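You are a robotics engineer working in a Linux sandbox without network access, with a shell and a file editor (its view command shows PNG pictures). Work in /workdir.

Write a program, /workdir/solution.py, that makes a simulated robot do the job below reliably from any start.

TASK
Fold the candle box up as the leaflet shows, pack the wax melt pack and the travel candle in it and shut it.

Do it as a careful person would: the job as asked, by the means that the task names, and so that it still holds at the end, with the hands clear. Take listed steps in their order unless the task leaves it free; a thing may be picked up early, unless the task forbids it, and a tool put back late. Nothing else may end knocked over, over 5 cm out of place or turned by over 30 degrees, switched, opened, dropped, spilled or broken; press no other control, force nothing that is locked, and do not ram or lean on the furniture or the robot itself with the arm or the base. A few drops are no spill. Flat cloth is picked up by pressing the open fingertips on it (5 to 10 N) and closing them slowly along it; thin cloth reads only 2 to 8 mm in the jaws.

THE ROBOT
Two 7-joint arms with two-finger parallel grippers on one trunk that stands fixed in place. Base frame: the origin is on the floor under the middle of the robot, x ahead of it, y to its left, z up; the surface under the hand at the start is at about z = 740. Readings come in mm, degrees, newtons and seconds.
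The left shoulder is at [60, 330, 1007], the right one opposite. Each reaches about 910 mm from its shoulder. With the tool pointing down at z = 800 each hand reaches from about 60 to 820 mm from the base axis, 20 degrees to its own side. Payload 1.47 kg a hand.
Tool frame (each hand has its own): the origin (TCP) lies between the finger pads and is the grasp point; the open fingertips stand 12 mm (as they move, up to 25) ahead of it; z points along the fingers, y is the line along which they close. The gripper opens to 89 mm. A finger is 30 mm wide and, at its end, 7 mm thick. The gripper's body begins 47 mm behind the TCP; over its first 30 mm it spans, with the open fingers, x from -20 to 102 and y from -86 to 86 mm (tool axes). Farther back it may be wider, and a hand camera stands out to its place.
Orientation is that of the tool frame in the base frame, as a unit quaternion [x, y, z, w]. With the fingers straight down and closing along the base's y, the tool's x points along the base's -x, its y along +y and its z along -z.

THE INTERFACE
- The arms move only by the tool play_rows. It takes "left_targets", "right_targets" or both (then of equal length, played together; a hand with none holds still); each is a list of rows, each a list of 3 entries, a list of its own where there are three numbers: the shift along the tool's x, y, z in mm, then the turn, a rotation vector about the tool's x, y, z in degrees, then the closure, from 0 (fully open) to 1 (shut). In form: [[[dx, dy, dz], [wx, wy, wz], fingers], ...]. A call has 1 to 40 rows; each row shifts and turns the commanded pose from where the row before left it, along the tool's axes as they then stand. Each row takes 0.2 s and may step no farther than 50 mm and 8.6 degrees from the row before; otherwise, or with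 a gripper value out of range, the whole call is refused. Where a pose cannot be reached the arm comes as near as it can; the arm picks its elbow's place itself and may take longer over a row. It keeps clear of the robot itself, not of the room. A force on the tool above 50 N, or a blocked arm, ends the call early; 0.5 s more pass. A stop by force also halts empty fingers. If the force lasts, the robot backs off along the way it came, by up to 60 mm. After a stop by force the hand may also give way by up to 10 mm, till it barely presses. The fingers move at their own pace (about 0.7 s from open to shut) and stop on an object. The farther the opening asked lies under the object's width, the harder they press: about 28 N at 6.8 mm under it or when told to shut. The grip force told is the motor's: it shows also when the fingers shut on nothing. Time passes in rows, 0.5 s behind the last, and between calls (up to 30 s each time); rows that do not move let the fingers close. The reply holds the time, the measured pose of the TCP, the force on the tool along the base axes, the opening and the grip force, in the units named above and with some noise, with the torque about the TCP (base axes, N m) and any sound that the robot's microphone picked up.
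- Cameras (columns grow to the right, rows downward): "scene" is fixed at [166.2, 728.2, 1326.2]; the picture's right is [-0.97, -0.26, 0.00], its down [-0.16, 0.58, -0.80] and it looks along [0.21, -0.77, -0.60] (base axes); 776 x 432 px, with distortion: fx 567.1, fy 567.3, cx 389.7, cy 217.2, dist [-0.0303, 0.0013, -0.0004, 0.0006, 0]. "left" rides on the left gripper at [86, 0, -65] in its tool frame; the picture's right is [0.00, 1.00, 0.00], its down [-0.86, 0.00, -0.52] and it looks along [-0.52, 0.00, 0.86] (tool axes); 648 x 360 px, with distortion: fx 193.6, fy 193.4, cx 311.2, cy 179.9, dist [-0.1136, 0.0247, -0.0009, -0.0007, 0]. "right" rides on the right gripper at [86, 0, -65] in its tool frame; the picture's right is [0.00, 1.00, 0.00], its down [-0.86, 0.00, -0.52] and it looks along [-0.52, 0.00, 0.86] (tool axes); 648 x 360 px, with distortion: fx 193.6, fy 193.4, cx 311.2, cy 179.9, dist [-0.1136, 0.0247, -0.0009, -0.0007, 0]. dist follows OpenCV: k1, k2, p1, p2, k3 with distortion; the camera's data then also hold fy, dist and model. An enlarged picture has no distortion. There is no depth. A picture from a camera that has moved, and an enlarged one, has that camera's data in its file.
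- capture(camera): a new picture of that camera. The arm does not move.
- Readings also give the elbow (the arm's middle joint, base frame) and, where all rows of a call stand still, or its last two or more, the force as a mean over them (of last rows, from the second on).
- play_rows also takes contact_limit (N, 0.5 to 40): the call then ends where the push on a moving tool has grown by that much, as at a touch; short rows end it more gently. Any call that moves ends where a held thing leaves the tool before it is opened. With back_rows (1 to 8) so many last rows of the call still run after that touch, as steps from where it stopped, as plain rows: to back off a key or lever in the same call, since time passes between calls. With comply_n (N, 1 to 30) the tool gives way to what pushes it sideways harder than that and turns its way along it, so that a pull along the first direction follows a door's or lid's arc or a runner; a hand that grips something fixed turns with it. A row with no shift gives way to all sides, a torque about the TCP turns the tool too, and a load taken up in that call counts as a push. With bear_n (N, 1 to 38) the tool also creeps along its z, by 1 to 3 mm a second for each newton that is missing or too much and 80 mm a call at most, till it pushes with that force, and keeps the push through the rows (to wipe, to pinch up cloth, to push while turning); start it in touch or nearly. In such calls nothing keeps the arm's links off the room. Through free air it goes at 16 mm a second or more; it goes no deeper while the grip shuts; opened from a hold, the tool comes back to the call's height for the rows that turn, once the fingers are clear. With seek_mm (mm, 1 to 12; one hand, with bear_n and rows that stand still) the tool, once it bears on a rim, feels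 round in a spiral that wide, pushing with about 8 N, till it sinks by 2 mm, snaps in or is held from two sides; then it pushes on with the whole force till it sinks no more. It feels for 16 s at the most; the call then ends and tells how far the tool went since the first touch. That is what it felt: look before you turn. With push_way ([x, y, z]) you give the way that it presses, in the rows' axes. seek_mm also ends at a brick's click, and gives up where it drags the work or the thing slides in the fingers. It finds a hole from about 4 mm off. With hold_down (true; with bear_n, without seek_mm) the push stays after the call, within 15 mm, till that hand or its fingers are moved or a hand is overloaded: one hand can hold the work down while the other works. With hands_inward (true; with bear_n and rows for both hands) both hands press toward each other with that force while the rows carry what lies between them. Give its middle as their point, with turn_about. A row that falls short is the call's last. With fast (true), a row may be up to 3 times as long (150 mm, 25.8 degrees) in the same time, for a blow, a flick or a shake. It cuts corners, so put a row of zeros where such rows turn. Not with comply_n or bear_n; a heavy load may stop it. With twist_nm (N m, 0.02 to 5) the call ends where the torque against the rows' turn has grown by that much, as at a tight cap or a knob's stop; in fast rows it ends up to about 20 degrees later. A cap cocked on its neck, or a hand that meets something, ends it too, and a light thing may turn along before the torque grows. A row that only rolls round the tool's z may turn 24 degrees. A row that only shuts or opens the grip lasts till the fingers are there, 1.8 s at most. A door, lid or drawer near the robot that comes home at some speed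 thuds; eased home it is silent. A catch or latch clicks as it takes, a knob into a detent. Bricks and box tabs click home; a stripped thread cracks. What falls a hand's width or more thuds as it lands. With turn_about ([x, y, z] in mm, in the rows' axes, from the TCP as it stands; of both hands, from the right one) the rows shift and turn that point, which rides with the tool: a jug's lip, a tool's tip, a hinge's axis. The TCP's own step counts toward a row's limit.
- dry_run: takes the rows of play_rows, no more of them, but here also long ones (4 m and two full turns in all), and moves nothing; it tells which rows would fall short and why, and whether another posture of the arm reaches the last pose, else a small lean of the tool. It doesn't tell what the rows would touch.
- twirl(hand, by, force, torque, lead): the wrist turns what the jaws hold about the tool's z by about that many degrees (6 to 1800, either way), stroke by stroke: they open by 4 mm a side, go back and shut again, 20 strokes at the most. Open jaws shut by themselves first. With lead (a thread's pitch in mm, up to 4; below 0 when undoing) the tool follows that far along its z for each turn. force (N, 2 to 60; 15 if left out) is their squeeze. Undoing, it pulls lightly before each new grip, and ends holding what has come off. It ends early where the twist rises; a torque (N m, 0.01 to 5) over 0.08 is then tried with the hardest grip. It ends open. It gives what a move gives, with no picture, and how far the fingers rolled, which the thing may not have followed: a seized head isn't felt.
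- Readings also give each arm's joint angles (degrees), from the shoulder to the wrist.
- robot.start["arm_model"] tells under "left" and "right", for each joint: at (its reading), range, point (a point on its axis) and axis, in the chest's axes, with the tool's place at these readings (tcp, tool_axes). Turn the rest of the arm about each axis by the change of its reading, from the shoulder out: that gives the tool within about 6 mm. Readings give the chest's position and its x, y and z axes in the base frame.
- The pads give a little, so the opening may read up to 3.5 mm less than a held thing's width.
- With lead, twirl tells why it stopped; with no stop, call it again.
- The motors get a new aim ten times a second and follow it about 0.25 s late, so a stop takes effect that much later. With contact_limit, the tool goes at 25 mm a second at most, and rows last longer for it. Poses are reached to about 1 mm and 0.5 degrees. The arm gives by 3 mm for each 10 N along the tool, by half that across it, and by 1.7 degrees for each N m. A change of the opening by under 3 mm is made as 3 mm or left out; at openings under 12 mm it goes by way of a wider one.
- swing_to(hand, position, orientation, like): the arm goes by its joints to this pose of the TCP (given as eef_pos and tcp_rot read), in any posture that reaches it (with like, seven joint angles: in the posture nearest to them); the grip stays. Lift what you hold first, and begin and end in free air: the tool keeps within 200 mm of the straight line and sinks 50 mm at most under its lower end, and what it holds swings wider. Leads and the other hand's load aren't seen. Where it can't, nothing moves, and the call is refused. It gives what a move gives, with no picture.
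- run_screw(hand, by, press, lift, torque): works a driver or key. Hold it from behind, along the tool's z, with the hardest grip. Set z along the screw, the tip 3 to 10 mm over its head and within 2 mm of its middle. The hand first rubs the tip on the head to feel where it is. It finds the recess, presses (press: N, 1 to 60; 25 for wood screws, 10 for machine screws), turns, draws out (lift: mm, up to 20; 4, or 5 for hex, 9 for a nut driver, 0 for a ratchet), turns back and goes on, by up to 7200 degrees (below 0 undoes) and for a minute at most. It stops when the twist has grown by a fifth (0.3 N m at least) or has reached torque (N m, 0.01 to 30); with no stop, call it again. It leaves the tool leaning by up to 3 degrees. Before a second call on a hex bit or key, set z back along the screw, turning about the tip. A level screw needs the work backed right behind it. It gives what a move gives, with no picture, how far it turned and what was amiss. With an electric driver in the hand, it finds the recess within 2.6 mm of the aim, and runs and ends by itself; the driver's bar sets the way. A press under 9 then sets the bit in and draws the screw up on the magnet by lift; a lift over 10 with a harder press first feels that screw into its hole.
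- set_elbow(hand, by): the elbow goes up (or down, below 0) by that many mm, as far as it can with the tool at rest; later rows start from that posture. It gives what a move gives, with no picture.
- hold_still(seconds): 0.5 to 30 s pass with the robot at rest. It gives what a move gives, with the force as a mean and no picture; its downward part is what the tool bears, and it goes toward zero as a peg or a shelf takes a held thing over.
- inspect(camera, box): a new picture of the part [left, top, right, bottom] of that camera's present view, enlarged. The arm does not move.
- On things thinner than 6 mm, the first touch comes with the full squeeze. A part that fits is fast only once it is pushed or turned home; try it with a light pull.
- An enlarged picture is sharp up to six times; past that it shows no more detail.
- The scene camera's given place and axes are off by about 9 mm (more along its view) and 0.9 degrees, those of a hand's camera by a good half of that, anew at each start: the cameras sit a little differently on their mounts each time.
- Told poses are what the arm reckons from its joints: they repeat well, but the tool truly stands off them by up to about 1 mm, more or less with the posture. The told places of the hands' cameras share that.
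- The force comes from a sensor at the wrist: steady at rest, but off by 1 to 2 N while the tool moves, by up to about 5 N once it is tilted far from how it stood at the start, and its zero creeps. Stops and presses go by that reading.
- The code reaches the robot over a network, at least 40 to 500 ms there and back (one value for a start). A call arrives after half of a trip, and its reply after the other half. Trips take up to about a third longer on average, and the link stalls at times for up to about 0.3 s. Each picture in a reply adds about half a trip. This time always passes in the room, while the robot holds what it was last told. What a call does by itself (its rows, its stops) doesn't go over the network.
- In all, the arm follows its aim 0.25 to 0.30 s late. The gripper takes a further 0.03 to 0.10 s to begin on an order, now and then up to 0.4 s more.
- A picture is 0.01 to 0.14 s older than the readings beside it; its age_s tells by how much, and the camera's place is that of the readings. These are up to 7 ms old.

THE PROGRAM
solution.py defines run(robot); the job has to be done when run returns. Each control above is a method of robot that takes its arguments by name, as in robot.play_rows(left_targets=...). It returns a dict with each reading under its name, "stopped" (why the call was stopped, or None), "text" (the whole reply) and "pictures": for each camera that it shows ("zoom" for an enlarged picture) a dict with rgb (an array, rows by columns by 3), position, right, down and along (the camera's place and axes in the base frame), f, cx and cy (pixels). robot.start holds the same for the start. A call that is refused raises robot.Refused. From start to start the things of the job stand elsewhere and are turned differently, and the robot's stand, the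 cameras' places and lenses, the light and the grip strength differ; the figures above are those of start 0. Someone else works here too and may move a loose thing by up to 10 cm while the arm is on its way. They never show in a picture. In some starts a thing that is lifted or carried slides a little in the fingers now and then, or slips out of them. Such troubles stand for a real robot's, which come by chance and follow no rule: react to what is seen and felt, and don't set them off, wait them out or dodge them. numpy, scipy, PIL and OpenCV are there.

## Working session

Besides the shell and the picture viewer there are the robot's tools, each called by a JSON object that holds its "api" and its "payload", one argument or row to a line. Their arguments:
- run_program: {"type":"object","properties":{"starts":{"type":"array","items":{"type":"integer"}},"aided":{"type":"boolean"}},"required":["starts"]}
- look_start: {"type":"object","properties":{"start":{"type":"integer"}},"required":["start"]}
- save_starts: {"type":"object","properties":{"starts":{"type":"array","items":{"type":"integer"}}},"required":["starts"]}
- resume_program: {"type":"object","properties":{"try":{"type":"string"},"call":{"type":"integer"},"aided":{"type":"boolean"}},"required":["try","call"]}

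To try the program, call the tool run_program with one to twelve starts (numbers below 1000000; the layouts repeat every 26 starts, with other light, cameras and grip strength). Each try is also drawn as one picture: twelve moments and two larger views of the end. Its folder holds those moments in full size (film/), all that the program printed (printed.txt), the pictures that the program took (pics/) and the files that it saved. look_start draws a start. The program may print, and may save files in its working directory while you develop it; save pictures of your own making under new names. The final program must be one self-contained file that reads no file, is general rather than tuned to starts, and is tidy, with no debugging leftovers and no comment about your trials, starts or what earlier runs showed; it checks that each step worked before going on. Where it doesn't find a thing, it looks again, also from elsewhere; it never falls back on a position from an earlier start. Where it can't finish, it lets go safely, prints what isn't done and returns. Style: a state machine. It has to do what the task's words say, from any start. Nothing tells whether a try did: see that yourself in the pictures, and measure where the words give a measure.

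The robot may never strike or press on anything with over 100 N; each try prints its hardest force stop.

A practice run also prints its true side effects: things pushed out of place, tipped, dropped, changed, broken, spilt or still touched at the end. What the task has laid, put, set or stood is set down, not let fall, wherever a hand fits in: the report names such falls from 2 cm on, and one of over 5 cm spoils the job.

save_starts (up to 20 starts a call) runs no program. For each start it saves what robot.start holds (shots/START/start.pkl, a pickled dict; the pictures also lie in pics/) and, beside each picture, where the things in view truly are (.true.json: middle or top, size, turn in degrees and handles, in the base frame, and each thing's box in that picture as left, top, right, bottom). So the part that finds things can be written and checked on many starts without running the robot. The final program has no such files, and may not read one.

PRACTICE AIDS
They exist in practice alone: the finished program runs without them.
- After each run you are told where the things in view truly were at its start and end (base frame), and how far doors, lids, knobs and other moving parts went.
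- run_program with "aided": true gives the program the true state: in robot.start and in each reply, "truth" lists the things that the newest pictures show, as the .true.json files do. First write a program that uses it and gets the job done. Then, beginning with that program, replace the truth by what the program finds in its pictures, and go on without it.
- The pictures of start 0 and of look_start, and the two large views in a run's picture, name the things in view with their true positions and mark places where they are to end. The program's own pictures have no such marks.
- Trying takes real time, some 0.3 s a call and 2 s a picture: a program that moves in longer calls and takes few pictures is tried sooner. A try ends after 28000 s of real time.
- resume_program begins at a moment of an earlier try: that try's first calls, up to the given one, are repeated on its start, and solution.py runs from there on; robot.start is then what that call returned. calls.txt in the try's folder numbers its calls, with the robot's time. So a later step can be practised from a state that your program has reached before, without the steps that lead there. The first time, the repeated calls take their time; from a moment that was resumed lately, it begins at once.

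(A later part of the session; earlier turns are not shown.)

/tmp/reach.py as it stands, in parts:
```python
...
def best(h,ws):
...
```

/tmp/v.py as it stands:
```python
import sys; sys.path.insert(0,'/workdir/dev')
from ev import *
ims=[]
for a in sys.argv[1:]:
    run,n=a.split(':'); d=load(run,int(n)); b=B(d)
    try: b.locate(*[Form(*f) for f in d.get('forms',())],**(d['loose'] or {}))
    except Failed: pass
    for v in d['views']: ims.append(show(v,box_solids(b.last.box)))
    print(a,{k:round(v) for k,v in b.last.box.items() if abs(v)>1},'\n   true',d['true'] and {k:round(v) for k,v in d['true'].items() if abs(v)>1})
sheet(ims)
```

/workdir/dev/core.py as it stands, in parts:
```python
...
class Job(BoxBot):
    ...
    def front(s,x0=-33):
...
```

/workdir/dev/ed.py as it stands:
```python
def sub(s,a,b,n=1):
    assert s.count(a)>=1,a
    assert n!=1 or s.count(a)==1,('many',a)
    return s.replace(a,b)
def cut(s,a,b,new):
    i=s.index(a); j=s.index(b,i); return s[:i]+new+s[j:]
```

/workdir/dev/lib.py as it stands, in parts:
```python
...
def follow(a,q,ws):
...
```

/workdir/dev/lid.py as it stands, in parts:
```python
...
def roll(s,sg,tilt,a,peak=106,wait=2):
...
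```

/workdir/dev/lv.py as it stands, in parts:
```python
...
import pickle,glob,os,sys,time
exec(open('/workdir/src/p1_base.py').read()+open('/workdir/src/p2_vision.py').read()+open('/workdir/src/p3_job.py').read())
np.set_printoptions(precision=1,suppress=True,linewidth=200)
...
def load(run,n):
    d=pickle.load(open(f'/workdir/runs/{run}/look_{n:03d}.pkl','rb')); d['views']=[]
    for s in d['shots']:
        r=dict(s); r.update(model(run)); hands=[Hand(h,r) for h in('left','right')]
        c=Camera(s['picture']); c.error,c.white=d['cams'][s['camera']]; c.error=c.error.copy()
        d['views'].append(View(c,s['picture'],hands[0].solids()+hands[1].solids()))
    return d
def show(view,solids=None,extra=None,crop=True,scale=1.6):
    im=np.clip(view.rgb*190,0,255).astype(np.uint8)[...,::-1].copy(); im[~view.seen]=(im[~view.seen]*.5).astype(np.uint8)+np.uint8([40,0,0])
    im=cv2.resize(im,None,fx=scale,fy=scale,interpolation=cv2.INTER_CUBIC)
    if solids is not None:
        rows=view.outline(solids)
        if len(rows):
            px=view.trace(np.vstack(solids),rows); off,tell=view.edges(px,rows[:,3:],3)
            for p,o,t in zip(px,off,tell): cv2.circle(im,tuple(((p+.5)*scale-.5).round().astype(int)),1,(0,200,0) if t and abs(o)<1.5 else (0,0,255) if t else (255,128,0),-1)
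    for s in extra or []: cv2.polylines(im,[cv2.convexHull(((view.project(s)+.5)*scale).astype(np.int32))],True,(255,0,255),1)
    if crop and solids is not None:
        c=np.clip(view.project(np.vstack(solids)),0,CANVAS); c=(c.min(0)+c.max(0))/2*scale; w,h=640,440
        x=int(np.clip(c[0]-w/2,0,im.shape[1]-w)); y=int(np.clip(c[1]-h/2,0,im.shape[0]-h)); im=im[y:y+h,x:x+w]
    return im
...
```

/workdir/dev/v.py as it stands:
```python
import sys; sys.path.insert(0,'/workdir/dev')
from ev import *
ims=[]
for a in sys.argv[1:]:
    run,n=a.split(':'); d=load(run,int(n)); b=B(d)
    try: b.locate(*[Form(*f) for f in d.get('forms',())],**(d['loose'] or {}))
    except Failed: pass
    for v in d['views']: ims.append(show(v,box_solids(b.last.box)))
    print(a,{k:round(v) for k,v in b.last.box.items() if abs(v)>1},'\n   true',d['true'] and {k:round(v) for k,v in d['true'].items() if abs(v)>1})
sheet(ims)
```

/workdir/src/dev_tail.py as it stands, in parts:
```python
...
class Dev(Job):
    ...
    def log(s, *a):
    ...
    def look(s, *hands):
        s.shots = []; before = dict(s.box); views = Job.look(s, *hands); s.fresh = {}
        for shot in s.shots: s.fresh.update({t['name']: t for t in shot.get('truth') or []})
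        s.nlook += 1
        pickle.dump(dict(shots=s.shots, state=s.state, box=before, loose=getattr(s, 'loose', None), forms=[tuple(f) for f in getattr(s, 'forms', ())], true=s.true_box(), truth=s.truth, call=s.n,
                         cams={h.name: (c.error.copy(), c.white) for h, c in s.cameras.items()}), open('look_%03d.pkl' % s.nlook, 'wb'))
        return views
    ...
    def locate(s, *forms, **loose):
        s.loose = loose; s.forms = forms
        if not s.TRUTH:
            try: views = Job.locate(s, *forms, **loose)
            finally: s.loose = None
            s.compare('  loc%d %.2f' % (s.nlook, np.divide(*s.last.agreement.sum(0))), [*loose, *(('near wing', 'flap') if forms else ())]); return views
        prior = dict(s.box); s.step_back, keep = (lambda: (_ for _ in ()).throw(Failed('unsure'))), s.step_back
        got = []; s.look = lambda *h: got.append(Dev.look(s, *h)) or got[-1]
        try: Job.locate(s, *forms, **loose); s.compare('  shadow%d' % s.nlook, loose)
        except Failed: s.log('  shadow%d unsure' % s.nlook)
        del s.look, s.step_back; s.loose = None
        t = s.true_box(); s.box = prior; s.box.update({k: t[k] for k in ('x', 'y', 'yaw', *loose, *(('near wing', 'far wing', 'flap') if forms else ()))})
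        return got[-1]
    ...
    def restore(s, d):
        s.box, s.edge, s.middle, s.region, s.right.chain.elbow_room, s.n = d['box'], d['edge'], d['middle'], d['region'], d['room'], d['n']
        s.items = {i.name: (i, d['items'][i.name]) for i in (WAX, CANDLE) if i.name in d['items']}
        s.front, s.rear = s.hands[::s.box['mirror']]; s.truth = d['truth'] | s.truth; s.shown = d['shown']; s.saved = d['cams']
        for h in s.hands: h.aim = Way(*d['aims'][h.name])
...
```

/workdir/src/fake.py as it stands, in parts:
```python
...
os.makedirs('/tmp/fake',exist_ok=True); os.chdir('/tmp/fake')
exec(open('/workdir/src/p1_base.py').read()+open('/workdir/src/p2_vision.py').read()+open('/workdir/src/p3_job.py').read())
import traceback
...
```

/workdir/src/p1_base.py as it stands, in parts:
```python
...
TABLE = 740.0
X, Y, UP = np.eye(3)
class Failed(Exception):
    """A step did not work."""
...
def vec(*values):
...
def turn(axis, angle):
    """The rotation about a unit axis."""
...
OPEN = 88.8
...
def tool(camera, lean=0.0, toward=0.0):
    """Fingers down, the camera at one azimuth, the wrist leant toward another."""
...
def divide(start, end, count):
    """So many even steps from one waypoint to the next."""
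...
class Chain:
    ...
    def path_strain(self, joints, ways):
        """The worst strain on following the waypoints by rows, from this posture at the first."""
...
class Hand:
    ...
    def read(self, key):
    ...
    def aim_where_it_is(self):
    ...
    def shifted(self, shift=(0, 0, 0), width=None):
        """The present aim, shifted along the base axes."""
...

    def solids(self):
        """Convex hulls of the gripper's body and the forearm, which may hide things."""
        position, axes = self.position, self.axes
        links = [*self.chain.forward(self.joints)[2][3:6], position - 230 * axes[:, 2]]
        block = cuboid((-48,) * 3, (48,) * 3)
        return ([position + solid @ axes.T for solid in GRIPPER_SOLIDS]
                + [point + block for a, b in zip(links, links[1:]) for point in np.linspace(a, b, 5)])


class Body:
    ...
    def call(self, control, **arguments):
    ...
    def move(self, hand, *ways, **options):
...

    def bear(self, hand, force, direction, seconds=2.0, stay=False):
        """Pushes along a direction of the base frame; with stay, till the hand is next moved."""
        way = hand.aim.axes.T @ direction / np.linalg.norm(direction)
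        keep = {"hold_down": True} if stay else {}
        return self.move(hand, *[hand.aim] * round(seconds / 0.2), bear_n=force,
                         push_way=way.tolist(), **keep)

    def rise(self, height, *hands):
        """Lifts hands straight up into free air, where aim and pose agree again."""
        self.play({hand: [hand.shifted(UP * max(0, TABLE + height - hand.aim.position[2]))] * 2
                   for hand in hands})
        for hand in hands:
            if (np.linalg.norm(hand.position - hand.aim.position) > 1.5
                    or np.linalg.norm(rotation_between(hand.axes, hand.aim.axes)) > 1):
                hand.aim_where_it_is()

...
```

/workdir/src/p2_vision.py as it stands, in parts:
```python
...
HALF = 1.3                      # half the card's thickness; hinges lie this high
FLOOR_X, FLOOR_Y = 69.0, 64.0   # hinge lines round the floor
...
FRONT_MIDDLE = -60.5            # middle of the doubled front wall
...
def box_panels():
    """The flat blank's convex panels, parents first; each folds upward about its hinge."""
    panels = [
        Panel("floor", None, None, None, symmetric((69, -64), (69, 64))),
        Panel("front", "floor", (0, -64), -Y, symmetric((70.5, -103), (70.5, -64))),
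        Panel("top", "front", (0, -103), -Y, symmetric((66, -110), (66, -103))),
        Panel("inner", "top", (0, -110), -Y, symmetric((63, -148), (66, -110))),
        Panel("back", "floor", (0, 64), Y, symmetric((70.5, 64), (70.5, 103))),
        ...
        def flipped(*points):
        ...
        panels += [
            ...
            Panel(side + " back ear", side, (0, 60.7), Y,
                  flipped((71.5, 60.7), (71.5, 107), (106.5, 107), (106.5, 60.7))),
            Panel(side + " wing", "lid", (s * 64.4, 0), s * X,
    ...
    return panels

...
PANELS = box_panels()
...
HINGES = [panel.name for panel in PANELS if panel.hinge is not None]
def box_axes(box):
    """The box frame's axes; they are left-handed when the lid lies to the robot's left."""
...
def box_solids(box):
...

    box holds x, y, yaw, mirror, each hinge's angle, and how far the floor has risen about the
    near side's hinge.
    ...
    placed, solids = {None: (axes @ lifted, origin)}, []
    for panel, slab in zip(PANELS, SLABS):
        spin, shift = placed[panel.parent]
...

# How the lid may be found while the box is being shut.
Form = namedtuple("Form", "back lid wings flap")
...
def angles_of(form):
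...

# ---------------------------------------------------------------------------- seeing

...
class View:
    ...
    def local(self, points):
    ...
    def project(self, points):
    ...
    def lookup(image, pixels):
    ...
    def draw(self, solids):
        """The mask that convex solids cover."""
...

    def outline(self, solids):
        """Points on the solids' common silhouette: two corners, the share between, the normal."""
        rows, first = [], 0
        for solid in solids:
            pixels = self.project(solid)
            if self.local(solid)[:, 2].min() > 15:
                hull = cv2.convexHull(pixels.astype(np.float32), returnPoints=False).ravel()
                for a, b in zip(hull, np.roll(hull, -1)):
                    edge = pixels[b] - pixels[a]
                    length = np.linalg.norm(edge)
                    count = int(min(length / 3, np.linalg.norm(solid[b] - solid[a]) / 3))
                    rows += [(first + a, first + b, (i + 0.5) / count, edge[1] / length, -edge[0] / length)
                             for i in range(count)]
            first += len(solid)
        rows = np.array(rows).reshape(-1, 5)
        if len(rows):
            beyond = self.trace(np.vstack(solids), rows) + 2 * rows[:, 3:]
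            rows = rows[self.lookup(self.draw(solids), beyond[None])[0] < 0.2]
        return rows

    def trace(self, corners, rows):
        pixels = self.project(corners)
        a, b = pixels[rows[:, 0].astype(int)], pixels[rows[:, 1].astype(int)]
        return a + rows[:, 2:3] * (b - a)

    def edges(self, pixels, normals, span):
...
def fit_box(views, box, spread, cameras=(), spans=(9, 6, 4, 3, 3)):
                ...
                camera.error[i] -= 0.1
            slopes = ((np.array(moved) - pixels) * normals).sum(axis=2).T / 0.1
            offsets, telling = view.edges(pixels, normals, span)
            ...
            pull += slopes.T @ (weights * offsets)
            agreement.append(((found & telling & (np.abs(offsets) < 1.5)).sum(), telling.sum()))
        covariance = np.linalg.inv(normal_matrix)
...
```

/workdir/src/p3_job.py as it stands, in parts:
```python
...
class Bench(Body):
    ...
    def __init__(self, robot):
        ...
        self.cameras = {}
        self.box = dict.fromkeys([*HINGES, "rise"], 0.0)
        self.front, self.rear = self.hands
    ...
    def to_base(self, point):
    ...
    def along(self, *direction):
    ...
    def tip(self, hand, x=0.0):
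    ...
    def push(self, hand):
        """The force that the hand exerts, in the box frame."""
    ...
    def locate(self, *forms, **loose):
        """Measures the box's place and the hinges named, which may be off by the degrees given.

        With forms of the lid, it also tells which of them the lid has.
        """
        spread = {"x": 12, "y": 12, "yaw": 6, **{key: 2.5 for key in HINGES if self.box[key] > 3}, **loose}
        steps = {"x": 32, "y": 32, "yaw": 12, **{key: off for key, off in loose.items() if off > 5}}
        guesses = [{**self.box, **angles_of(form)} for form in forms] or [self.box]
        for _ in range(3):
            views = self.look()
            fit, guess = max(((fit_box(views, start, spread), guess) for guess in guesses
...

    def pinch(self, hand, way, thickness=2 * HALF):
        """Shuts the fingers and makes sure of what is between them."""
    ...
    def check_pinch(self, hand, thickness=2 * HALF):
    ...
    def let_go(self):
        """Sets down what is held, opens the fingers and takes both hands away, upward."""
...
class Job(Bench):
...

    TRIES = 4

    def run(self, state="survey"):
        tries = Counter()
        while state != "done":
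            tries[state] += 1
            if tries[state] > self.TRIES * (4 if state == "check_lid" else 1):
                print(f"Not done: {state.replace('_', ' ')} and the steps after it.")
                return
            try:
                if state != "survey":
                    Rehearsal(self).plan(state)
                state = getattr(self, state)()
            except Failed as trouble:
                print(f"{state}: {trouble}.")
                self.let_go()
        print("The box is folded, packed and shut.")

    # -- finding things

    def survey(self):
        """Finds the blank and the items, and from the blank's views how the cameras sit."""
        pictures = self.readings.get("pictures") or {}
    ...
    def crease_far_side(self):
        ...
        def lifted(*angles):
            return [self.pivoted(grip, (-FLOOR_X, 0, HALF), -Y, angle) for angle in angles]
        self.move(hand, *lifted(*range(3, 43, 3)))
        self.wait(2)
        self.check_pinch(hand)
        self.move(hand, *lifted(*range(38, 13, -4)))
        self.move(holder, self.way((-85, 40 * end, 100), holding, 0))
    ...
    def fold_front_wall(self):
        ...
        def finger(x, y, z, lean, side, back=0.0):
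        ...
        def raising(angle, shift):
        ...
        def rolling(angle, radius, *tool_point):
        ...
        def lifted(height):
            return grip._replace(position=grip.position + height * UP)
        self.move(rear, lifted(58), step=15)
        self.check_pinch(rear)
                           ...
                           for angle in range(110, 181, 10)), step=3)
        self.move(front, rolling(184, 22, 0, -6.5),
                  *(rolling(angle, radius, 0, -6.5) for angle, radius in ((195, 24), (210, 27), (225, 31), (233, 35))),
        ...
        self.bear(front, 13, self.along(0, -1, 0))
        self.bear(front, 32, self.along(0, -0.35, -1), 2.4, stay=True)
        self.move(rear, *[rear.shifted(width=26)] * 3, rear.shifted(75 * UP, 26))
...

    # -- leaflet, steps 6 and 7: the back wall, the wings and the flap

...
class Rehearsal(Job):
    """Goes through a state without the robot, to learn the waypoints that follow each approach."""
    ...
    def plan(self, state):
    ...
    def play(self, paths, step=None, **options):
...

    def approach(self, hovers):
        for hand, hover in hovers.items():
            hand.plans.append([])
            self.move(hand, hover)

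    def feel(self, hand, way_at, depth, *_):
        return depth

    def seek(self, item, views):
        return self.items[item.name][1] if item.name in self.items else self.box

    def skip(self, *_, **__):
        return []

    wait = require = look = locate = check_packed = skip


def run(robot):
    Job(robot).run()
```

```bash
cd /workdir; cat > /tmp/e.py <<'E'
exec(open('/workdir/dev/ed.py').read())
s=open('/workdir/src/p2_vision.py').read()
s=sub(s,"flipped((71.5, 60.7), (71.5, 107), (106.5, 107), (106.5, 60.7))","flipped((71.5, 60.7), (71.5, 107), (97.5, 107), (106.5, 89), (106.5, 60.7))")
s=cut(s,'    box holds x, y, yaw, mirror','    for panel, slab in zip(PANELS','''    box holds x, y, yaw, mirror, each hinge's angle, how far the floor has risen about the near
    side's hinge, and its pitch about the blank's front end.
    """
    spin, shift = box_axes(box), vec(box["x"], box["y"], TABLE)
    for pivot, tilt in ((-150 * Y, turn(X, box["pitch"])), (vec(FLOOR_X, 0, HALF), turn(Y, box["rise"]))):
        spin, shift = spin @ tilt, shift + spin @ (pivot - tilt @ pivot)
    placed, solids = {None: (spin, shift)}, []
''')
s=cut(s,'    def outline(self, solids):','    def trace(','''    def outline(self, solids):
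        """Points on the solids' common silhouette: two corners, the share between, the normal.

        The normal is the unit of later measures: a pixel long, or a millimetre where that is more.
        """
        rows, first = [], 0
        for solid in solids:
            pixels, depths = self.project(solid), self.local(solid)[:, 2]
            if depths.min() > 15:
                hull = cv2.convexHull(pixels.astype(np.float32), returnPoints=False).ravel()
                for a, b in zip(hull, np.roll(hull, -1)):
                    edge = pixels[b] - pixels[a]
                    length = np.linalg.norm(edge)
                    count = int(min(length, np.linalg.norm(solid[b] - solid[a])) / 3)
                    for share in (np.arange(count) + 0.5) / max(count, 1):
                        unit = max(1, self.camera.focal * ((1 - share) / depths[a] + share / depths[b]))
                        rows.append((first + a, first + b, share, *(unit / length * vec(edge[1], -edge[0]))))
            first += len(solid)
        rows = np.array(rows).reshape(-1, 5)
        if len(rows):
            beyond = self.trace(np.vstack(solids), rows) + 2 * rows[:, 3:]
            rows = rows[self.lookup(self.draw(solids), beyond[None])[0] < 0.2]
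        return rows

''')
s=sub(s,"slopes = ((np.array(moved) - pixels) * normals).sum(axis=2).T / 0.1","slopes = (((np.array(moved) - pixels) * normals).sum(axis=2) / (normals ** 2).sum(axis=1)).T / 0.1")
s=sub(s,"(np.abs(offsets) < 1.5)","(np.abs(offsets) < 1.8)")
open('/workdir/src/p2_vision.py','w').write(s)
s=open('/workdir/src/p3_job.py').read()
s=sub(s,'dict.fromkeys([*HINGES, "rise"], 0.0)','dict.fromkeys([*HINGES, "rise", "pitch"], 0.0)')
open('/workdir/src/p3_job.py','w').write(s)
s=open('/workdir/dev/lv.py').read()
s=sub(s,"d['views']=[]","d['views']=[]; d['box'].setdefault('pitch',0.)\n    if d['true']: d['true'].setdefault('pitch',0.)")
s=sub(s,"abs(o)<1.5","abs(o)<1.8")
open('/workdir/dev/lv.py','w').write(s)
s=open('/workdir/src/dev_tail.py').read()
s=sub(s,"        s.items = {i.name","        s.box.setdefault('pitch', 0.)\n        s.items = {i.name")
open('/workdir/src/dev_tail.py','w').write(s)
E
python /tmp/e.py; OMP_NUM_THREADS=1 python dev/ev.py 054 053 -q 2>&1 | cut -c1-170
sed -i 's/spread = {"x": 12, "y": 12, "yaw": 6, \*\*{key: 2.5/spread = {"x": 12, "y": 12, "yaw": 6, "pitch": 0.3, "rise": 0.5, **{key: 2.5/' src/p3_job.py;  OMP_NUM_THREADS=1 python dev/ev.py 054 053 -q 2>&1 | cut -c1-170
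```

```text
054 0 9 fold_near_side ok  [ 0.  -0.4 -0.3] 0.70 [ 91 184 174 195] [0.23, 0.3, 0.11] {'near': (79, 74)} 0.2s
054 0 17 crease_far_side ok  [-3.3  0.5  0.4] 0.72 [108 145 113 160] [0.41, 0.33, 0.17]  0.2s
054 16 3 crease_near_side ok  [ 0.3  2.1 -0.1] 0.93 [212 234 195 202] [0.14, 0.24, 0.08] {'near': (1, 0)} 0.2s
054 16 14 crease_far_side ok  [ 1.6  2.2 -0.2] 0.92 [137 149 197 213] [0.21, 0.25, 0.1]  0.2s
054 19 17 fold_far_side ok  [-0.6  0.2  0.1] 0.84 [116 166 191 200] [0.3, 0.27, 0.09] {'far': (79, 74)} 0.2s
054 19 25 crease_lid BAD [-6.5  0.5 -1.8] 0.56 [140 280  96 145] [0.72, 0.32, 0.24]  0.3s
054 19 26 crease_lid BAD [-6.4  0.3 -1.8] 0.55 [122 252  89 129] [0.85, 0.38, 0.28]  0.3s
054 19 27 crease_lid BAD [-6.6  0.5 -1.9] 0.57 [115 226  87 127] [0.95, 0.45, 0.32]  0.2s
054 19 28 crease_lid BAD [-6.6  1.1 -1.8] 0.54 [137 288  95 141] [0.77, 0.34, 0.26]  0.3s
054 19 29 crease_lid BAD [-6.1  0.6 -1.8] 0.55 [124 255  88 132] [0.84, 0.37, 0.28]  0.2s
054 19 30 crease_lid BAD [-6.6  0.3 -1.9] 0.57 [114 228  86 122] [0.9, 0.44, 0.29]  0.2s
054 2 6 fold_near_side BAD [-2.5 -0.4 -0.8] 0.47 [106 197  72 178] [0.24, 0.38, 0.15] {'near': (9, 12)} 0.2s
054 2 7 fold_near_side BAD [-1.8 -1.1 -0.3] 0.54 [115 192  90 189] [0.23, 0.33, 0.13] {'near': (9, 12)} 0.3s
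054 2 9 fold_near_side BAD [-2.7 -2.  -0.5] 0.50 [105 196  81 178] [0.26, 0.42, 0.15] {'near': (6, 12)} 0.2s
054 2 10 fold_near_side BAD [-1.8 -1.2 -0.2] 0.53 [114 198  97 198] [0.28, 0.29, 0.16] {'near': (6, 12)} 0.2s
054 5 7 fold_near_side ok  [ 0.1 -0.6 -0.3] 0.79 [198 232 129 181] [0.18, 0.19, 0.1] {'near': (16, 11)} 0.2s
054 5 20 fold_far_side ok  [-0.6  1.2 -0. ] 0.90 [ 98 109 179 200] [0.27, 0.28, 0.1] {'far': (83, 77)} 0.2s
054 5 23 fold_back_ears ok  [-0.2  2.1 -0.2] 0.90 [146 164 203 225] [0.2, 0.27, 0.07]  0.2s
054 5 25 fold_front_wall ok  [-1.3  2.4 -0.4] 0.80 [167 220 162 192] [0.24, 0.3, 0.12]  0.2s
054 5 26 fold_front_wall ok  [-0.9  3.6 -0.1] 0.75 [179 194  34  89] [0.22, 0.32, 0.11]  0.2s
054 5 27 fold_front_wall BAD [2.  2.3 0.5] 0.51 [ 93 220 114 185] [0.5, 0.39, 0.19]  0.2s
054 5 28 fold_front_wall BAD [1.5 1.6 0.4] 0.51 [ 90 194 100 180] [0.43, 0.38, 0.17]  0.2s
054 5 29 fold_front_wall BAD [1.2 1.3 0.3] 0.55 [ 92 175  96 166] [0.49, 0.43, 0.18]  0.2s
053 7 8 fold_near_side ok  [ 1.   0.1 -0.1] 0.92 [194 217 162 170] [0.15, 0.3, 0.1] {'near': (78, 72)} 0.2s
053 8 31 tuck_flap BAD [ 0.  -0.2  0. ] 0.49 [114 130  37 179] [0.48, 0.32, 0.31] {'lid': (-15, 38)} 0.4s
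053 8 32 press_lid BAD [-0.2 19.4  0.1] 0.24 [ 85 155   6 226] [0.44, 1.82, 0.45] {'lid': (84, 31)} 0.4s
053 8 33 press_lid BAD [ 0.2 -1.3  0.2] 0.49 [153 191   3 130] [0.62, 0.23, 0.24] {'lid': (91, 31)} 0.2s
crease_near_side   30 mean [0.4 0.2 0. ] sd [0.6 0.7 0.2] agree 0.91 min 0.73
fold_near_side     35 mean [-0.2  0.  -0.1] sd [1.  0.8 0.3] agree 0.83 min 0.47
crease_far_side    39 mean [ 0.1  0.7 -0.2] sd [1.2 0.6 0.4] agree 0.83 min 0.67
fold_far_side      10 mean [0.2 0.3 0. ] sd [0.7 0.6 0.1] agree 0.92 min 0.84
fold_front_ears    6 mean [-0.2  0.8 -0.1] sd [0.4 0.9 0.1] agree 0.88 min 0.83
fold_back_ears     6 mean [-0.3  0.8  0. ] sd [0.3 1.1 0.2] agree 0.89 min 0.86
fold_front_wall    11 mean [0.  1.4 0. ] sd [1.1 1.1 0.3] agree 0.77 min 0.51
crease_lid         8 mean [-5.1  0.7 -1.3] sd [2.4 0.3 0.9] agree 0.65 min 0.54
pack_wax           1 mean [-1.   1.4  0.4] sd [0. 0. 0.] agree 0.94 min 0.94
pack_candle        1 mean [ 0.6  1.8 -0.1] sd [0. 0. 0.] agree 0.95 min 0.95
tuck_wings         2 mean [-0.3  0.6 -0.2] sd [0.3 0.2 0.1] agree 0.90 min 0.89
tuck_flap          1 mean [ 0.  -0.2  0. ] sd [0. 0. 0.] agree 0.49 min 0.49
press_lid          2 mean [-0.   9.1  0.2] sd [ 0.2 10.3  0.1] agree 0.36 min 0.24
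054 0 9 fold_near_side ok  [ 0.4 -0.3 -0.3] 0.70 [ 91 190 176 191] [0.24, 0.29, 0.12] {'near': (79, 74)} 0.2s
054 16 14 crease_far_side ok  [ 1.2  2.1 -0.2] 0.93 [137 149 200 214] [0.23, 0.24, 0.11]  0.2s
054 19 17 fold_far_side ok  [-0.6  0.2  0.1] 0.83 [116 168 191 200] [0.31, 0.28, 0.1] {'far': (79, 74)} 0.2s
054 19 25 crease_lid BAD [-6.5  0.1 -1.8] 0.56 [146 288  95 145] [0.74, 0.46, 0.24]  0.3s
054 19 26 crease_lid BAD [-6.2 -0.  -1.7] 0.56 [131 257  87 129] [0.88, 0.49, 0.29]  0.3s
054 19 27 crease_lid BAD [-6.6  0.3 -1.9] 0.57 [116 227  83 123] [0.94, 0.55, 0.31]  0.3s
054 19 28 crease_lid BAD [-6.3  0.4 -1.7] 0.56 [147 289  96 143] [0.78, 0.46, 0.26]  0.3s
054 19 29 crease_lid BAD [-6.2  0.3 -1.7] 0.55 [128 257  89 134] [0.84, 0.48, 0.27]  0.3s
054 19 30 crease_lid BAD [-6.5 -0.  -1.8] 0.55 [114 229  81 124] [0.88, 0.55, 0.28]  0.2s
054 5 7 fold_near_side ok  [ 0.4 -0.5 -0.4] 0.81 [204 235 133 182] [0.19, 0.21, 0.1] {'near': (16, 11)} 0.2s
054 5 20 fold_far_side ok  [-0.5  1.1 -0. ] 0.90 [ 99 109 181 202] [0.26, 0.28, 0.1] {'far': (82, 77)} 0.2s
054 5 23 fold_back_ears ok  [-0.1  2.2 -0.2] 0.90 [144 166 207 225] [0.23, 0.25, 0.08]  0.2s
054 5 25 fold_front_wall ok  [-1.2  2.5 -0.4] 0.86 [195 221 168 201] [0.24, 0.34, 0.12]  0.2s
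054 5 26 fold_front_wall ok  [-1.   3.7 -0.1] 0.80 [181 194  46  90] [0.21, 0.34, 0.11]  0.2s
054 5 27 fold_front_wall BAD [2.1 2.4 0.4] 0.51 [ 94 220 114 186] [0.47, 0.41, 0.18]  0.3s
054 5 28 fold_front_wall BAD [1.6 1.7 0.4] 0.51 [ 90 196 100 178] [0.44, 0.39, 0.17]  0.3s
054 5 29 fold_front_wall BAD [1.2 1.3 0.3] 0.55 [ 93 175  95 166] [0.5, 0.45, 0.18]  0.2s
053 7 8 fold_near_side ok  [ 0.9  0.  -0.1] 0.92 [194 215 163 171] [0.17, 0.29, 0.1] {'near': (78, 72)} 0.2s
053 8 31 tuck_flap BAD [-0.1 -0.3  0.1] 0.50 [115 129  39 182] [0.53, 0.33, 0.33] {'lid': (-15, 38)} 0.4s
053 8 32 press_lid BAD [-0.2 19.3  0.1] 0.24 [ 86 155   5 225] [0.47, 1.83, 0.45] {'lid': (84, 31)} 0.4s
053 8 33 press_lid BAD [ 0.2 -1.3  0.2] 0.49 [153 191   3 130] [0.64, 0.27, 0.25] {'lid': (91, 31)} 0.2s
crease_near_side   30 mean [0.3 0.1 0. ] sd [0.6 0.7 0.2] agree 0.92 min 0.75
fold_near_side     35 mean [-0.   0.2 -0.1] sd [0.8 0.6 0.3] agree 0.89 min 0.70
crease_far_side    39 mean [ 0.3  0.6 -0.2] sd [0.9 0.7 0.4] agree 0.89 min 0.76
fold_far_side      10 mean [0.3 0.2 0. ] sd [0.7 0.6 0.1] agree 0.92 min 0.83
fold_front_ears    6 mean [-0.1  0.8 -0.1] sd [0.4 0.8 0.1] agree 0.88 min 0.84
fold_back_ears     6 mean [-0.1  0.9  0. ] sd [0.3 1.1 0.2] agree 0.89 min 0.85
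fold_front_wall    11 mean [0.  1.6 0.1] sd [1.2 1.1 0.3] agree 0.78 min 0.51
crease_lid         8 mean [-5.   0.4 -1.3] sd [2.4 0.4 0.9] agree 0.66 min 0.55
pack_wax           1 mean [-0.8  1.5  0.5] sd [0. 0. 0.] agree 0.94 min 0.94
pack_candle        1 mean [ 0.7  1.6 -0.1] sd [0. 0. 0.] agree 0.97 min 0.97
tuck_wings         2 mean [-0.5  0.5 -0.1] sd [0.2 0.1 0.1] agree 0.91 min 0.90
tuck_flap          1 mean [-0.1 -0.3  0.1] sd [0. 0. 0.] agree 0.50 min 0.50
press_lid          2 mean [-0.   9.   0.2] sd [ 0.2 10.3  0.1] agree 0.36 min 0.24
```

```bash
cd /workdir; cat > /tmp/e.py <<'E'
exec(open('/workdir/dev/ed.py').read())
s=open('/workdir/src/p1_base.py').read()
s=cut(s,'    def bear(self, hand','    def rise(','''    def bear(self, hand, force, direction, seconds=2.0, stay=False, shift=(0, 0, 0)):
        """Pushes along a direction of the base frame; with stay, till the hand is next moved."""
        way = hand.aim.axes.T @ direction / np.linalg.norm(direction)
        keep = {"hold_down": True} if stay else {}
        return self.move(hand, *[hand.shifted(shift)] * round(seconds / 0.2), step=3, bear_n=force,
                         push_way=way.tolist(), **keep)

''')
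s=s[:s.index('    def approach(self, hovers):')]+'''    def approach(self, hovers):
        """Takes hands to waypoints in free air, in postures fit for what is to follow."""
        for hand, hover in hovers.items():
            postures = hand.better_postures([hover, *(hand.plans.pop(0) if hand.plans else ())])
            for other in set(hovers) - {hand}:
                self.give_way(other, hover.position, 220 if postures else 100)
            if postures:
                self.swing(hand, hover, postures)
        self.play({hand: [hover] for hand, hover in hovers.items()}, step=45.0)

    def give_way(self, hand, spot, room):
        """Moves a hand toward its own side till it is so far from a spot."""
        offset = hand.aim.position - spot
        if np.linalg.norm(offset) < room:
            aside = hand.chain.outward * np.sqrt(room ** 2 - offset[0] ** 2 - offset[2] ** 2)
            self.move(hand, hand.shifted((aside - offset[1]) * Y), step=45.0)

    def swing(self, hand, way, postures):
        """Goes by the joints into the first of these postures to which the robot finds a way."""
        for posture in postures:
            try:
                self.call("swing_to", hand=hand.name, position=way.position.tolist(), like=posture,
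                          orientation=Rotation.from_matrix(way.axes).as_quat().tolist())
            except Failed:
                continue
            hand.aim = way._replace(closure=hand.aim.closure)
            if np.linalg.norm(hand.position - way.position) > 5:
                hand.aim_where_it_is()
                raise Failed("the arm did not reach its posture")
            return
'''
s=sub(s,'''    def solids(self):
        """Convex hulls''','''    def better_postures(self, ways):
        """Postures at the first waypoint that suit the rest better than the present one; best first."""
        chain, joints = self.chain, self.joints
        staying = chain.path_strain(joints, [self.aim, *ways])
        if staying < 6:
            return []
        choices = [(chain.path_strain(posture, ways) + np.abs(posture - joints).sum() / 300, list(posture))
                   for posture in chain.postures(ways[0])]
        return [posture for strain, posture in sorted(choices)[:3] if strain + 2 < staying]

    def solids(self):
        """Convex hulls''')
open('/workdir/src/p1_base.py','w').write(s)

s=open('/workdir/src/p2_vision.py').read()
s=cut(s,'# How the lid may be found','# ---------------------------------------------------------------------------- seeing','''
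def wall_form(front, top, inner, sides, ears):
    return {"front": front, "top": top, "inner": inner, "near": sides, "far": sides,
            "near front ear": ears, "far front ear": ears}


def lid_form(back, lid, wings, flap):
    return {"back": back, "lid": lid, "near wing": wings, "far wing": wings, "flap": flap}


# How the front wall may be found while it is being folded, and the lid while it is being shut.
WALL_FLAT, WALL_RAISED = wall_form(2, 0, 0, 76, 83), wall_form(48, 5, 5, 76, 83)
WALL_CURLED, WALL_LOCKED = wall_form(52, 34, 69, 76, 83), wall_form(89, 84, 96, 88, 90)
SPRUNG_OPEN, WINGS_IN = lid_form(50, 35, 55, 54), lid_form(90, 70, 86, 54)
FLAP_OUTSIDE, FLAP_IN = lid_form(88, 85, 86, 25), lid_form(87, 89, 86, 89)


''')
open('/workdir/src/p2_vision.py','w').write(s)

s=open('/workdir/src/p3_job.py').read()
s=cut(s,'        With forms of the lid, it also','        for _ in range(3):\n            views','''        Of the forms given, it takes the one that matches best.
        """
        guesses = [{**self.box, **form} for form in forms] or [self.box]
        folded = [key for key in HINGES if any(guess[key] > 3 for guess in guesses)]
        spread = {"x": 12, "y": 12, "yaw": 6, "pitch": 0.3, "rise": 0.5, **dict.fromkeys(folded, 2.5), **loose}
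        steps = {"x": 32, "y": 32, "yaw": 12, **{key: off for key, off in loose.items() if off > 5}}
''')
s=sub(s,'''    def pinch(self, hand, way, thickness''','''    def stand_on(self, hand, force, sideways):
        """Keeps a hand pressed down, its arm eased till it pushes sideways only as much as given."""
        self.bear(hand, force, -UP, stay=True)
        for _ in range(4):
            excess = self.push(hand)[:2] - sideways
            if np.linalg.norm(excess) < 1.5:
                break
            self.bear(hand, force, -UP, 1.0, stay=True, shift=self.along(*-excess / 1.2, 0))

    def pinch(self, hand, way, thickness''')
s=cut(s,'    TRIES = 4','    # -- finding things','''    TRIES = 4
    AFTER_TROUBLE = {"fold_front_wall": "check_front_wall", "tuck_wings": "check_lid",
                     "tuck_flap": "check_lid", "press_lid": "check_lid"}

    def run(self, state="survey"):
        tries = Counter()
        while state != "done":
            tries[state] += 1
            if tries[state] > self.TRIES * (3 if state.startswith("check") else 1):
                print(f"Not done: {state.replace('_', ' ')} and the steps after it.")
                return
            try:
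                if state != "survey":
                    Rehearsal(self).plan(state)
                state = getattr(self, state)()
            except Failed as trouble:
                print(f"{state}: {trouble}.")
                self.let_go()
                state = self.AFTER_TROUBLE.get(state, state)
        print("The box is folded, packed and shut.")

''')
s=sub(s,"lifted(*range(3, 43, 3))","lifted(*range(4, 39, 2))")
s=sub(s,"lifted(*range(38, 13, -4))","lifted(*range(34, 13, -4))")
s=cut(s,'''        self.move(rear, lifted(58), step=15)''','''        self.move(front, rolling(184, 22''','''        if self.box["front"] < 30:
            self.move(rear, lifted(58), step=15)
            self.check_pinch(rear)
            self.move(front, finger(20, -170, 30, 30, 6.5))
            self.move(front, raising(22, -28), raising(22, -7), step=8)
            self.play({rear: [lifted(height) for height in (40, 20, 0)],
                       front: [raising(22, shift) for shift in (-6, -3, 1)]}, step=8)
        self.move(rear, lifted(-7))
        if self.box["inner"] < 40:
            self.move(front, *(raising(angle, 1) for angle in np.linspace(22, 90, 18)))
            self.move(front, *(rolling(angle, 27, np.interp(angle, (110, 170), (15, 0)), 6.5)
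                               for angle in range(110, 181, 10)), step=3)
        else:
            self.move(front, finger(x, -66, 90, 0, -6.5), finger(x, -66, 60, 0, -6.5))
            self.move(front, finger(x, -66, 38, 0, -6.5), finger(x, -38, 38, 0, -6.5), step=2.5)
''')
s=cut(s,'''        self.bear(front, 32, self.along(0, -0.35, -1)''','''    # -- leaflet, steps 6 and 7''','''        self.stand_on(front, 32, (0, -4))
        self.move(rear, *[rear.shifted(width=26)] * 3, rear.shifted(75 * UP, 26))
        self.box.update(WALL_LOCKED, top=60, inner=118)
        self.box["x"], self.box["y"] = self.to_base((0, self.tip(front)[1] + 44, 0))[:2]
        pressing = tool(90, 33, 0)
        self.approach({rear: self.way((70, -40, 110), pressing, 0)})
        self.locate()
        self.move(rear, *(self.way((52, FRONT_MIDDLE, z), pressing, 0) for z in (85, 65, 52)))
        for force in (20, 32, 38):
            heard = self.bear(rear, force, -UP)["text"]
            if "click" in heard or self.tip(rear)[2] < 38:
                break
        self.move(rear, rear.shifted(50 * UP), step=12)
        self.move(front, front.shifted(self.along(0, 12, 18)), step=4)
        self.rise(130, front, rear)
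        return "check_front_wall"

    def check_front_wall(self):
        """Looks whether the front wall stays up by itself."""
        self.approach({self.rear: self.way((0, 130, 170), tool(90), OPEN),
                       self.front: self.way((20, -100, 130), tool(180), OPEN)})
        self.locate(WALL_LOCKED, WALL_CURLED, WALL_RAISED, WALL_FLAT, front=5)
        return "crease_lid" if self.box["front"] > 80 else "fold_front_wall"

''')
open('/workdir/src/p3_job.py','w').write(s)
for f in ('/workdir/dev/ev.py','/workdir/dev/v.py'):
    s=open(f).read(); s=s.replace("[Form(*f) for f in d.get('forms',())]","d.get('forms',())"); open(f,'w').write(s)
s=open('/workdir/src/dev_tail.py').read()
s=sub(s,"forms=[tuple(f) for f in getattr(s, 'forms', ())]","forms=list(getattr(s, 'forms', ()))")
s=sub(s,"[*loose, *(('near wing', 'flap') if forms else ())]","[*loose, *(k for k in ('near wing', 'flap', 'inner') if forms and k in forms[0])]")
s=sub(s,"*(('near wing', 'far wing', 'flap') if forms else ())","*(forms[0] if forms else ())")
s=sub(s,"""            finally: s.loose = None
""","""            except Failed: s.log('  loc%d %.2f' % (s.nlook, np.divide(*s.last.agreement.sum(0)))); raise
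            finally: s.loose = None
""")
open('/workdir/src/dev_tail.py','w').write(s)
E
python /tmp/e.py; src/build.sh "truth=False, tries=2"; cat src/fake.py; cat dev/allfake.sh; python src/fake.py 20 | tail -20
```

```text
"kinematic-only robot: checks reach, strain and code paths for the layouts"
import sys,pickle,json,glob,os
os.makedirs('/tmp/fake',exist_ok=True); os.chdir('/tmp/fake')
exec(open('/workdir/src/p1_base.py').read()+open('/workdir/src/p2_vision.py').read()+open('/workdir/src/p3_job.py').read())
import traceback
OFF=len((open('/workdir/src/p1_base.py').read()+open('/workdir/src/p2_vision.py').read()).split('\n'))-1
np.set_printoptions(precision=0,suppress=True,linewidth=200)
tp=pickle.load(open('/workdir/dev/trueposes.pkl','rb'))
EDGE=[200,250,250,300,300,250,300,200,300,250,200,250,200,250,300,300,350,350,250,200,300,300,300,250,350,250]
class Fake:
    class Refused(Exception): pass
    def __init__(s,n):
        s.start=pickle.load(open(f'/workdir/shots/{n}/start.pkl','rb')); s.ch={h:Chain(s.start,h) for h in('left','right')}
        s.q={h:np.array(s.start[h+'_joint angles']) for h in s.ch}; s.w={h:88.8 for h in s.ch}; s.t=0; s.cmd={h:s.ch[h].forward(s.q[h])[:2] for h in s.ch}; s.notes={}; s.seg={h:[['start',0,[],0]] for h in s.ch}
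    def reply(s,text=''):
        r=dict(stopped=None,text=text+'click',t=s.t)
        for h in s.ch:
            p,R,_,_=s.ch[h].forward(s.q[h]); r[h+'_eef_pos']=p; r[h+'_tcp_rot']=Rotation.from_matrix(R).as_quat(); r[h+'_joint angles']=s.q[h]; r[h+'_grip_width']=s.w[h]
        return r
    def note(s,h,v):
        f=[f for f in traceback.extract_stack() if f.name in ST][-1]; k=(f.name,h[0]); s.notes[k]=max(s.notes.get(k,(0,)),(round(v),f.lineno,str(s.q[h])))
    def play_rows(s,**k):
        for h in s.ch:
            rows=k.get(h+'_targets',[]); assert len(rows)<=40
            for d,w,g in rows:
                assert np.linalg.norm(d)<=50 and (np.linalg.norm(w)<=8.6 or np.linalg.norm(w[:2])<.02 and np.linalg.norm(d)<.02),(d,w)
                p,R=s.cmd[h]; s.cmd[h]=(p+R@d,R@Rotation.from_rotvec(w,degrees=True).as_matrix()); s.w[h]=88.8*(1-g)
                q=s.ch[h].solve(Way(*s.cmd[h],0),s.q[h])
                if q is None: s.note(h,9999)
                else:
                    s.seg[h][-1][2].append(Way(*s.cmd[h],0)); s.seg[h][-1][3]=max(s.seg[h][-1][3],s.ch[h].strain(q))
                    s.q[h]=q; v=s.ch[h].strain(q)
                    if v>8: s.note(h,v)
            if rows: n=len(rows)
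        s.t+=.2*n+.8; return s.reply()
    def hold_still(s,seconds): s.t+=seconds+.3; return s.reply()
    def swing_to(s,hand,position,orientation,like):
        s.q[hand]=np.array(like); s.cmd[hand]=(np.array(position),Rotation.from_quat(orientation).as_matrix()); s.t+=7; s.sw.append([f for f in traceback.extract_stack() if f.name in ST][-1].name+hand[0].upper()); return s.reply()
ST=[k for k,f in vars(Job).items() if callable(f) and f.__code__.co_argcount==1 and k!='far_side_hands']
import time
class J(Job):
    TRIES=1
    def approach(s,plans):
        Job.approach(s,plans); f=[f for f in traceback.extract_stack() if f.name in ST][-1]
        for h in plans: s.robot.seg[h.name].append([f.name,traceback.extract_stack()[-2].lineno-OFF,[h.aim],0])
    def locate(s,*f,**k):
        if f:
            s.nc=getattr(s,'nc',0)+1; s.box.update(angles_of([WINGS_IN,FLAP_IN,FLAP_IN._replace(lid=92)][s.nc-1]))
        return []
    def check_packed(s,*a): pass
    def look(s,*h): return []
    def require(s,*a): pass
    def push(s,h): return vec(0,0,-50)
    def feel(s,hand,way_at,depth,*a): s.move(hand,way_at(depth)); return depth
    def seek(s,item,v): return s.items[item.name][1]
    def survey(s):
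        c,yaw=tp[s.n]; s.box.update(x=c[0],y=c[1],yaw=yaw); m=s.box['mirror']=1 if cosd(yaw)<0 else -1
        for sw in(175,270): s.spread_hands(c[0],c[1],sw)
        s.front,s.rear=s.hands[::m]; T={}
        for f in glob.glob(f'/workdir/shots/{s.n}/pics/*.true.json'):
            j=json.load(open(f))
            for t in (j if isinstance(j,list) else j.get('things',j.get('truth',[]))): T[t['name']]=t
        ry={0:86,17:-14,22:-14,11:36,20:36,9:T['wax melt pack']['centre'][1]+160}.get(s.n) or T['yellow t-shirt']['centre'][1]-350; mid=ry-24
        s.right.chain.elbow_room=s.robot.ch['right'].elbow_room=530-mid; s.edge=EDGE[s.n]; s.middle=mid
        for it in(WAX,CANDLE): t=T[it.name]; s.items[it.name]=it,dict(x=t['centre'][0],y=t['centre'][1],z=740,yaw=t['yaw'])
        return 'crease_near_side'
def find_item(*a,**k): return None
Hand.width=property(lambda s: float(s.read('grip_width'))+(4 if 45<s.read('grip_width')<51 else 0))
for n in map(int,sys.argv[1:]):
    r=Fake(n); r.sw=[]; j=J(r); j.n=n; j.run(); print(n,'t=%.0f'%r.t,'x%.0f'%j.box['x'],' '.join(r.sw))
    for h in r.seg:
        for name,line,ws,v in r.seg[h]:
            if v>12:
                ch=r.ch[h]; best=min([(ch.path_strain(q,ws[::3]),str(q)) for q in ch.postures(ws[0])],default=(9999,''))
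                print('   ',h[0],name,line,'%.0f best %.0f'%(v,best[0]),best[1],r.notes.get((name,h[0]),(0,0,0))[2])
    for k,v in r.notes.items():
        if v[0]>5000: print('    UNREACHABLE',k,v[1]-OFF)
cd /workdir; export OMP_NUM_THREADS=1; python src/fake.py 0 1 2 3 4 5 6 7 8 9 10 11 12 > /tmp/f1.txt 2>&1 & python src/fake.py 13 14 15 16 17 18 19 20 21 22 23 24 25 > /tmp/f2.txt 2>&1; wait; cat /tmp/f1.txt /tmp/f2.txt | grep -v "folded, packed" | sed 's/\. / /g; s/  */ /g' | cut -c1-${1:-150}Traceback (most recent call last):
  File "/workdir/src/fake.py", line 70, in <module>
    r=Fake(n); r.sw=[]; j=J(r); j.n=n; j.run(); print(n,'t=%.0f'%r.t,'x%.0f'%j.box['x'],' '.join(r.sw))
                                       ~~~~~^^
  File "<string>", line 914, in run
  File "<string>", line 1193, in check_front_wall
  File "/workdir/src/fake.py", line 48, in locate
    s.nc=getattr(s,'nc',0)+1; s.box.update(angles_of([WINGS_IN,FLAP_IN,FLAP_IN._replace(lid=92)][s.nc-1]))
                                           ^^^^^^^^^
NameError: name 'angles_of' is not defined
```

```bash
cd /workdir; python - <<'E'
exec(open('/workdir/dev/ed.py').read())
s=open('src/fake.py').read()
s=sub(s,"s.box.update(angles_of([WINGS_IN,FLAP_IN,FLAP_IN._replace(lid=92)][s.nc-1]))","s.box.update([WALL_LOCKED,WINGS_IN,FLAP_IN,{**FLAP_IN,'lid':92}][s.nc-1])")
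open('src/fake.py','w').write(s)
E
python src/fake.py 20 0| tail -20
```

```text
The box is folded, packed and shut.
20 t=529 x440 fold_near_sideR crease_far_sideL crease_far_sideR fold_front_wallR fold_front_wallL check_front_wallL tuck_wingsR
    r fold_near_side 348 1152 best 1016 [-16. -54.  86. 150.  54.  33. 112.] [  61.   11.  -11.  141.  -72.   20. -157.]
The box is folded, packed and shut.
0 t=564 x450 fold_near_sideR crease_far_sideR fold_front_earsR fold_back_earsL fold_front_wallR check_front_wallR crease_lidR crease_lidR tuck_wingsR tuck_wingsL tuck_wingsR check_lidL
```

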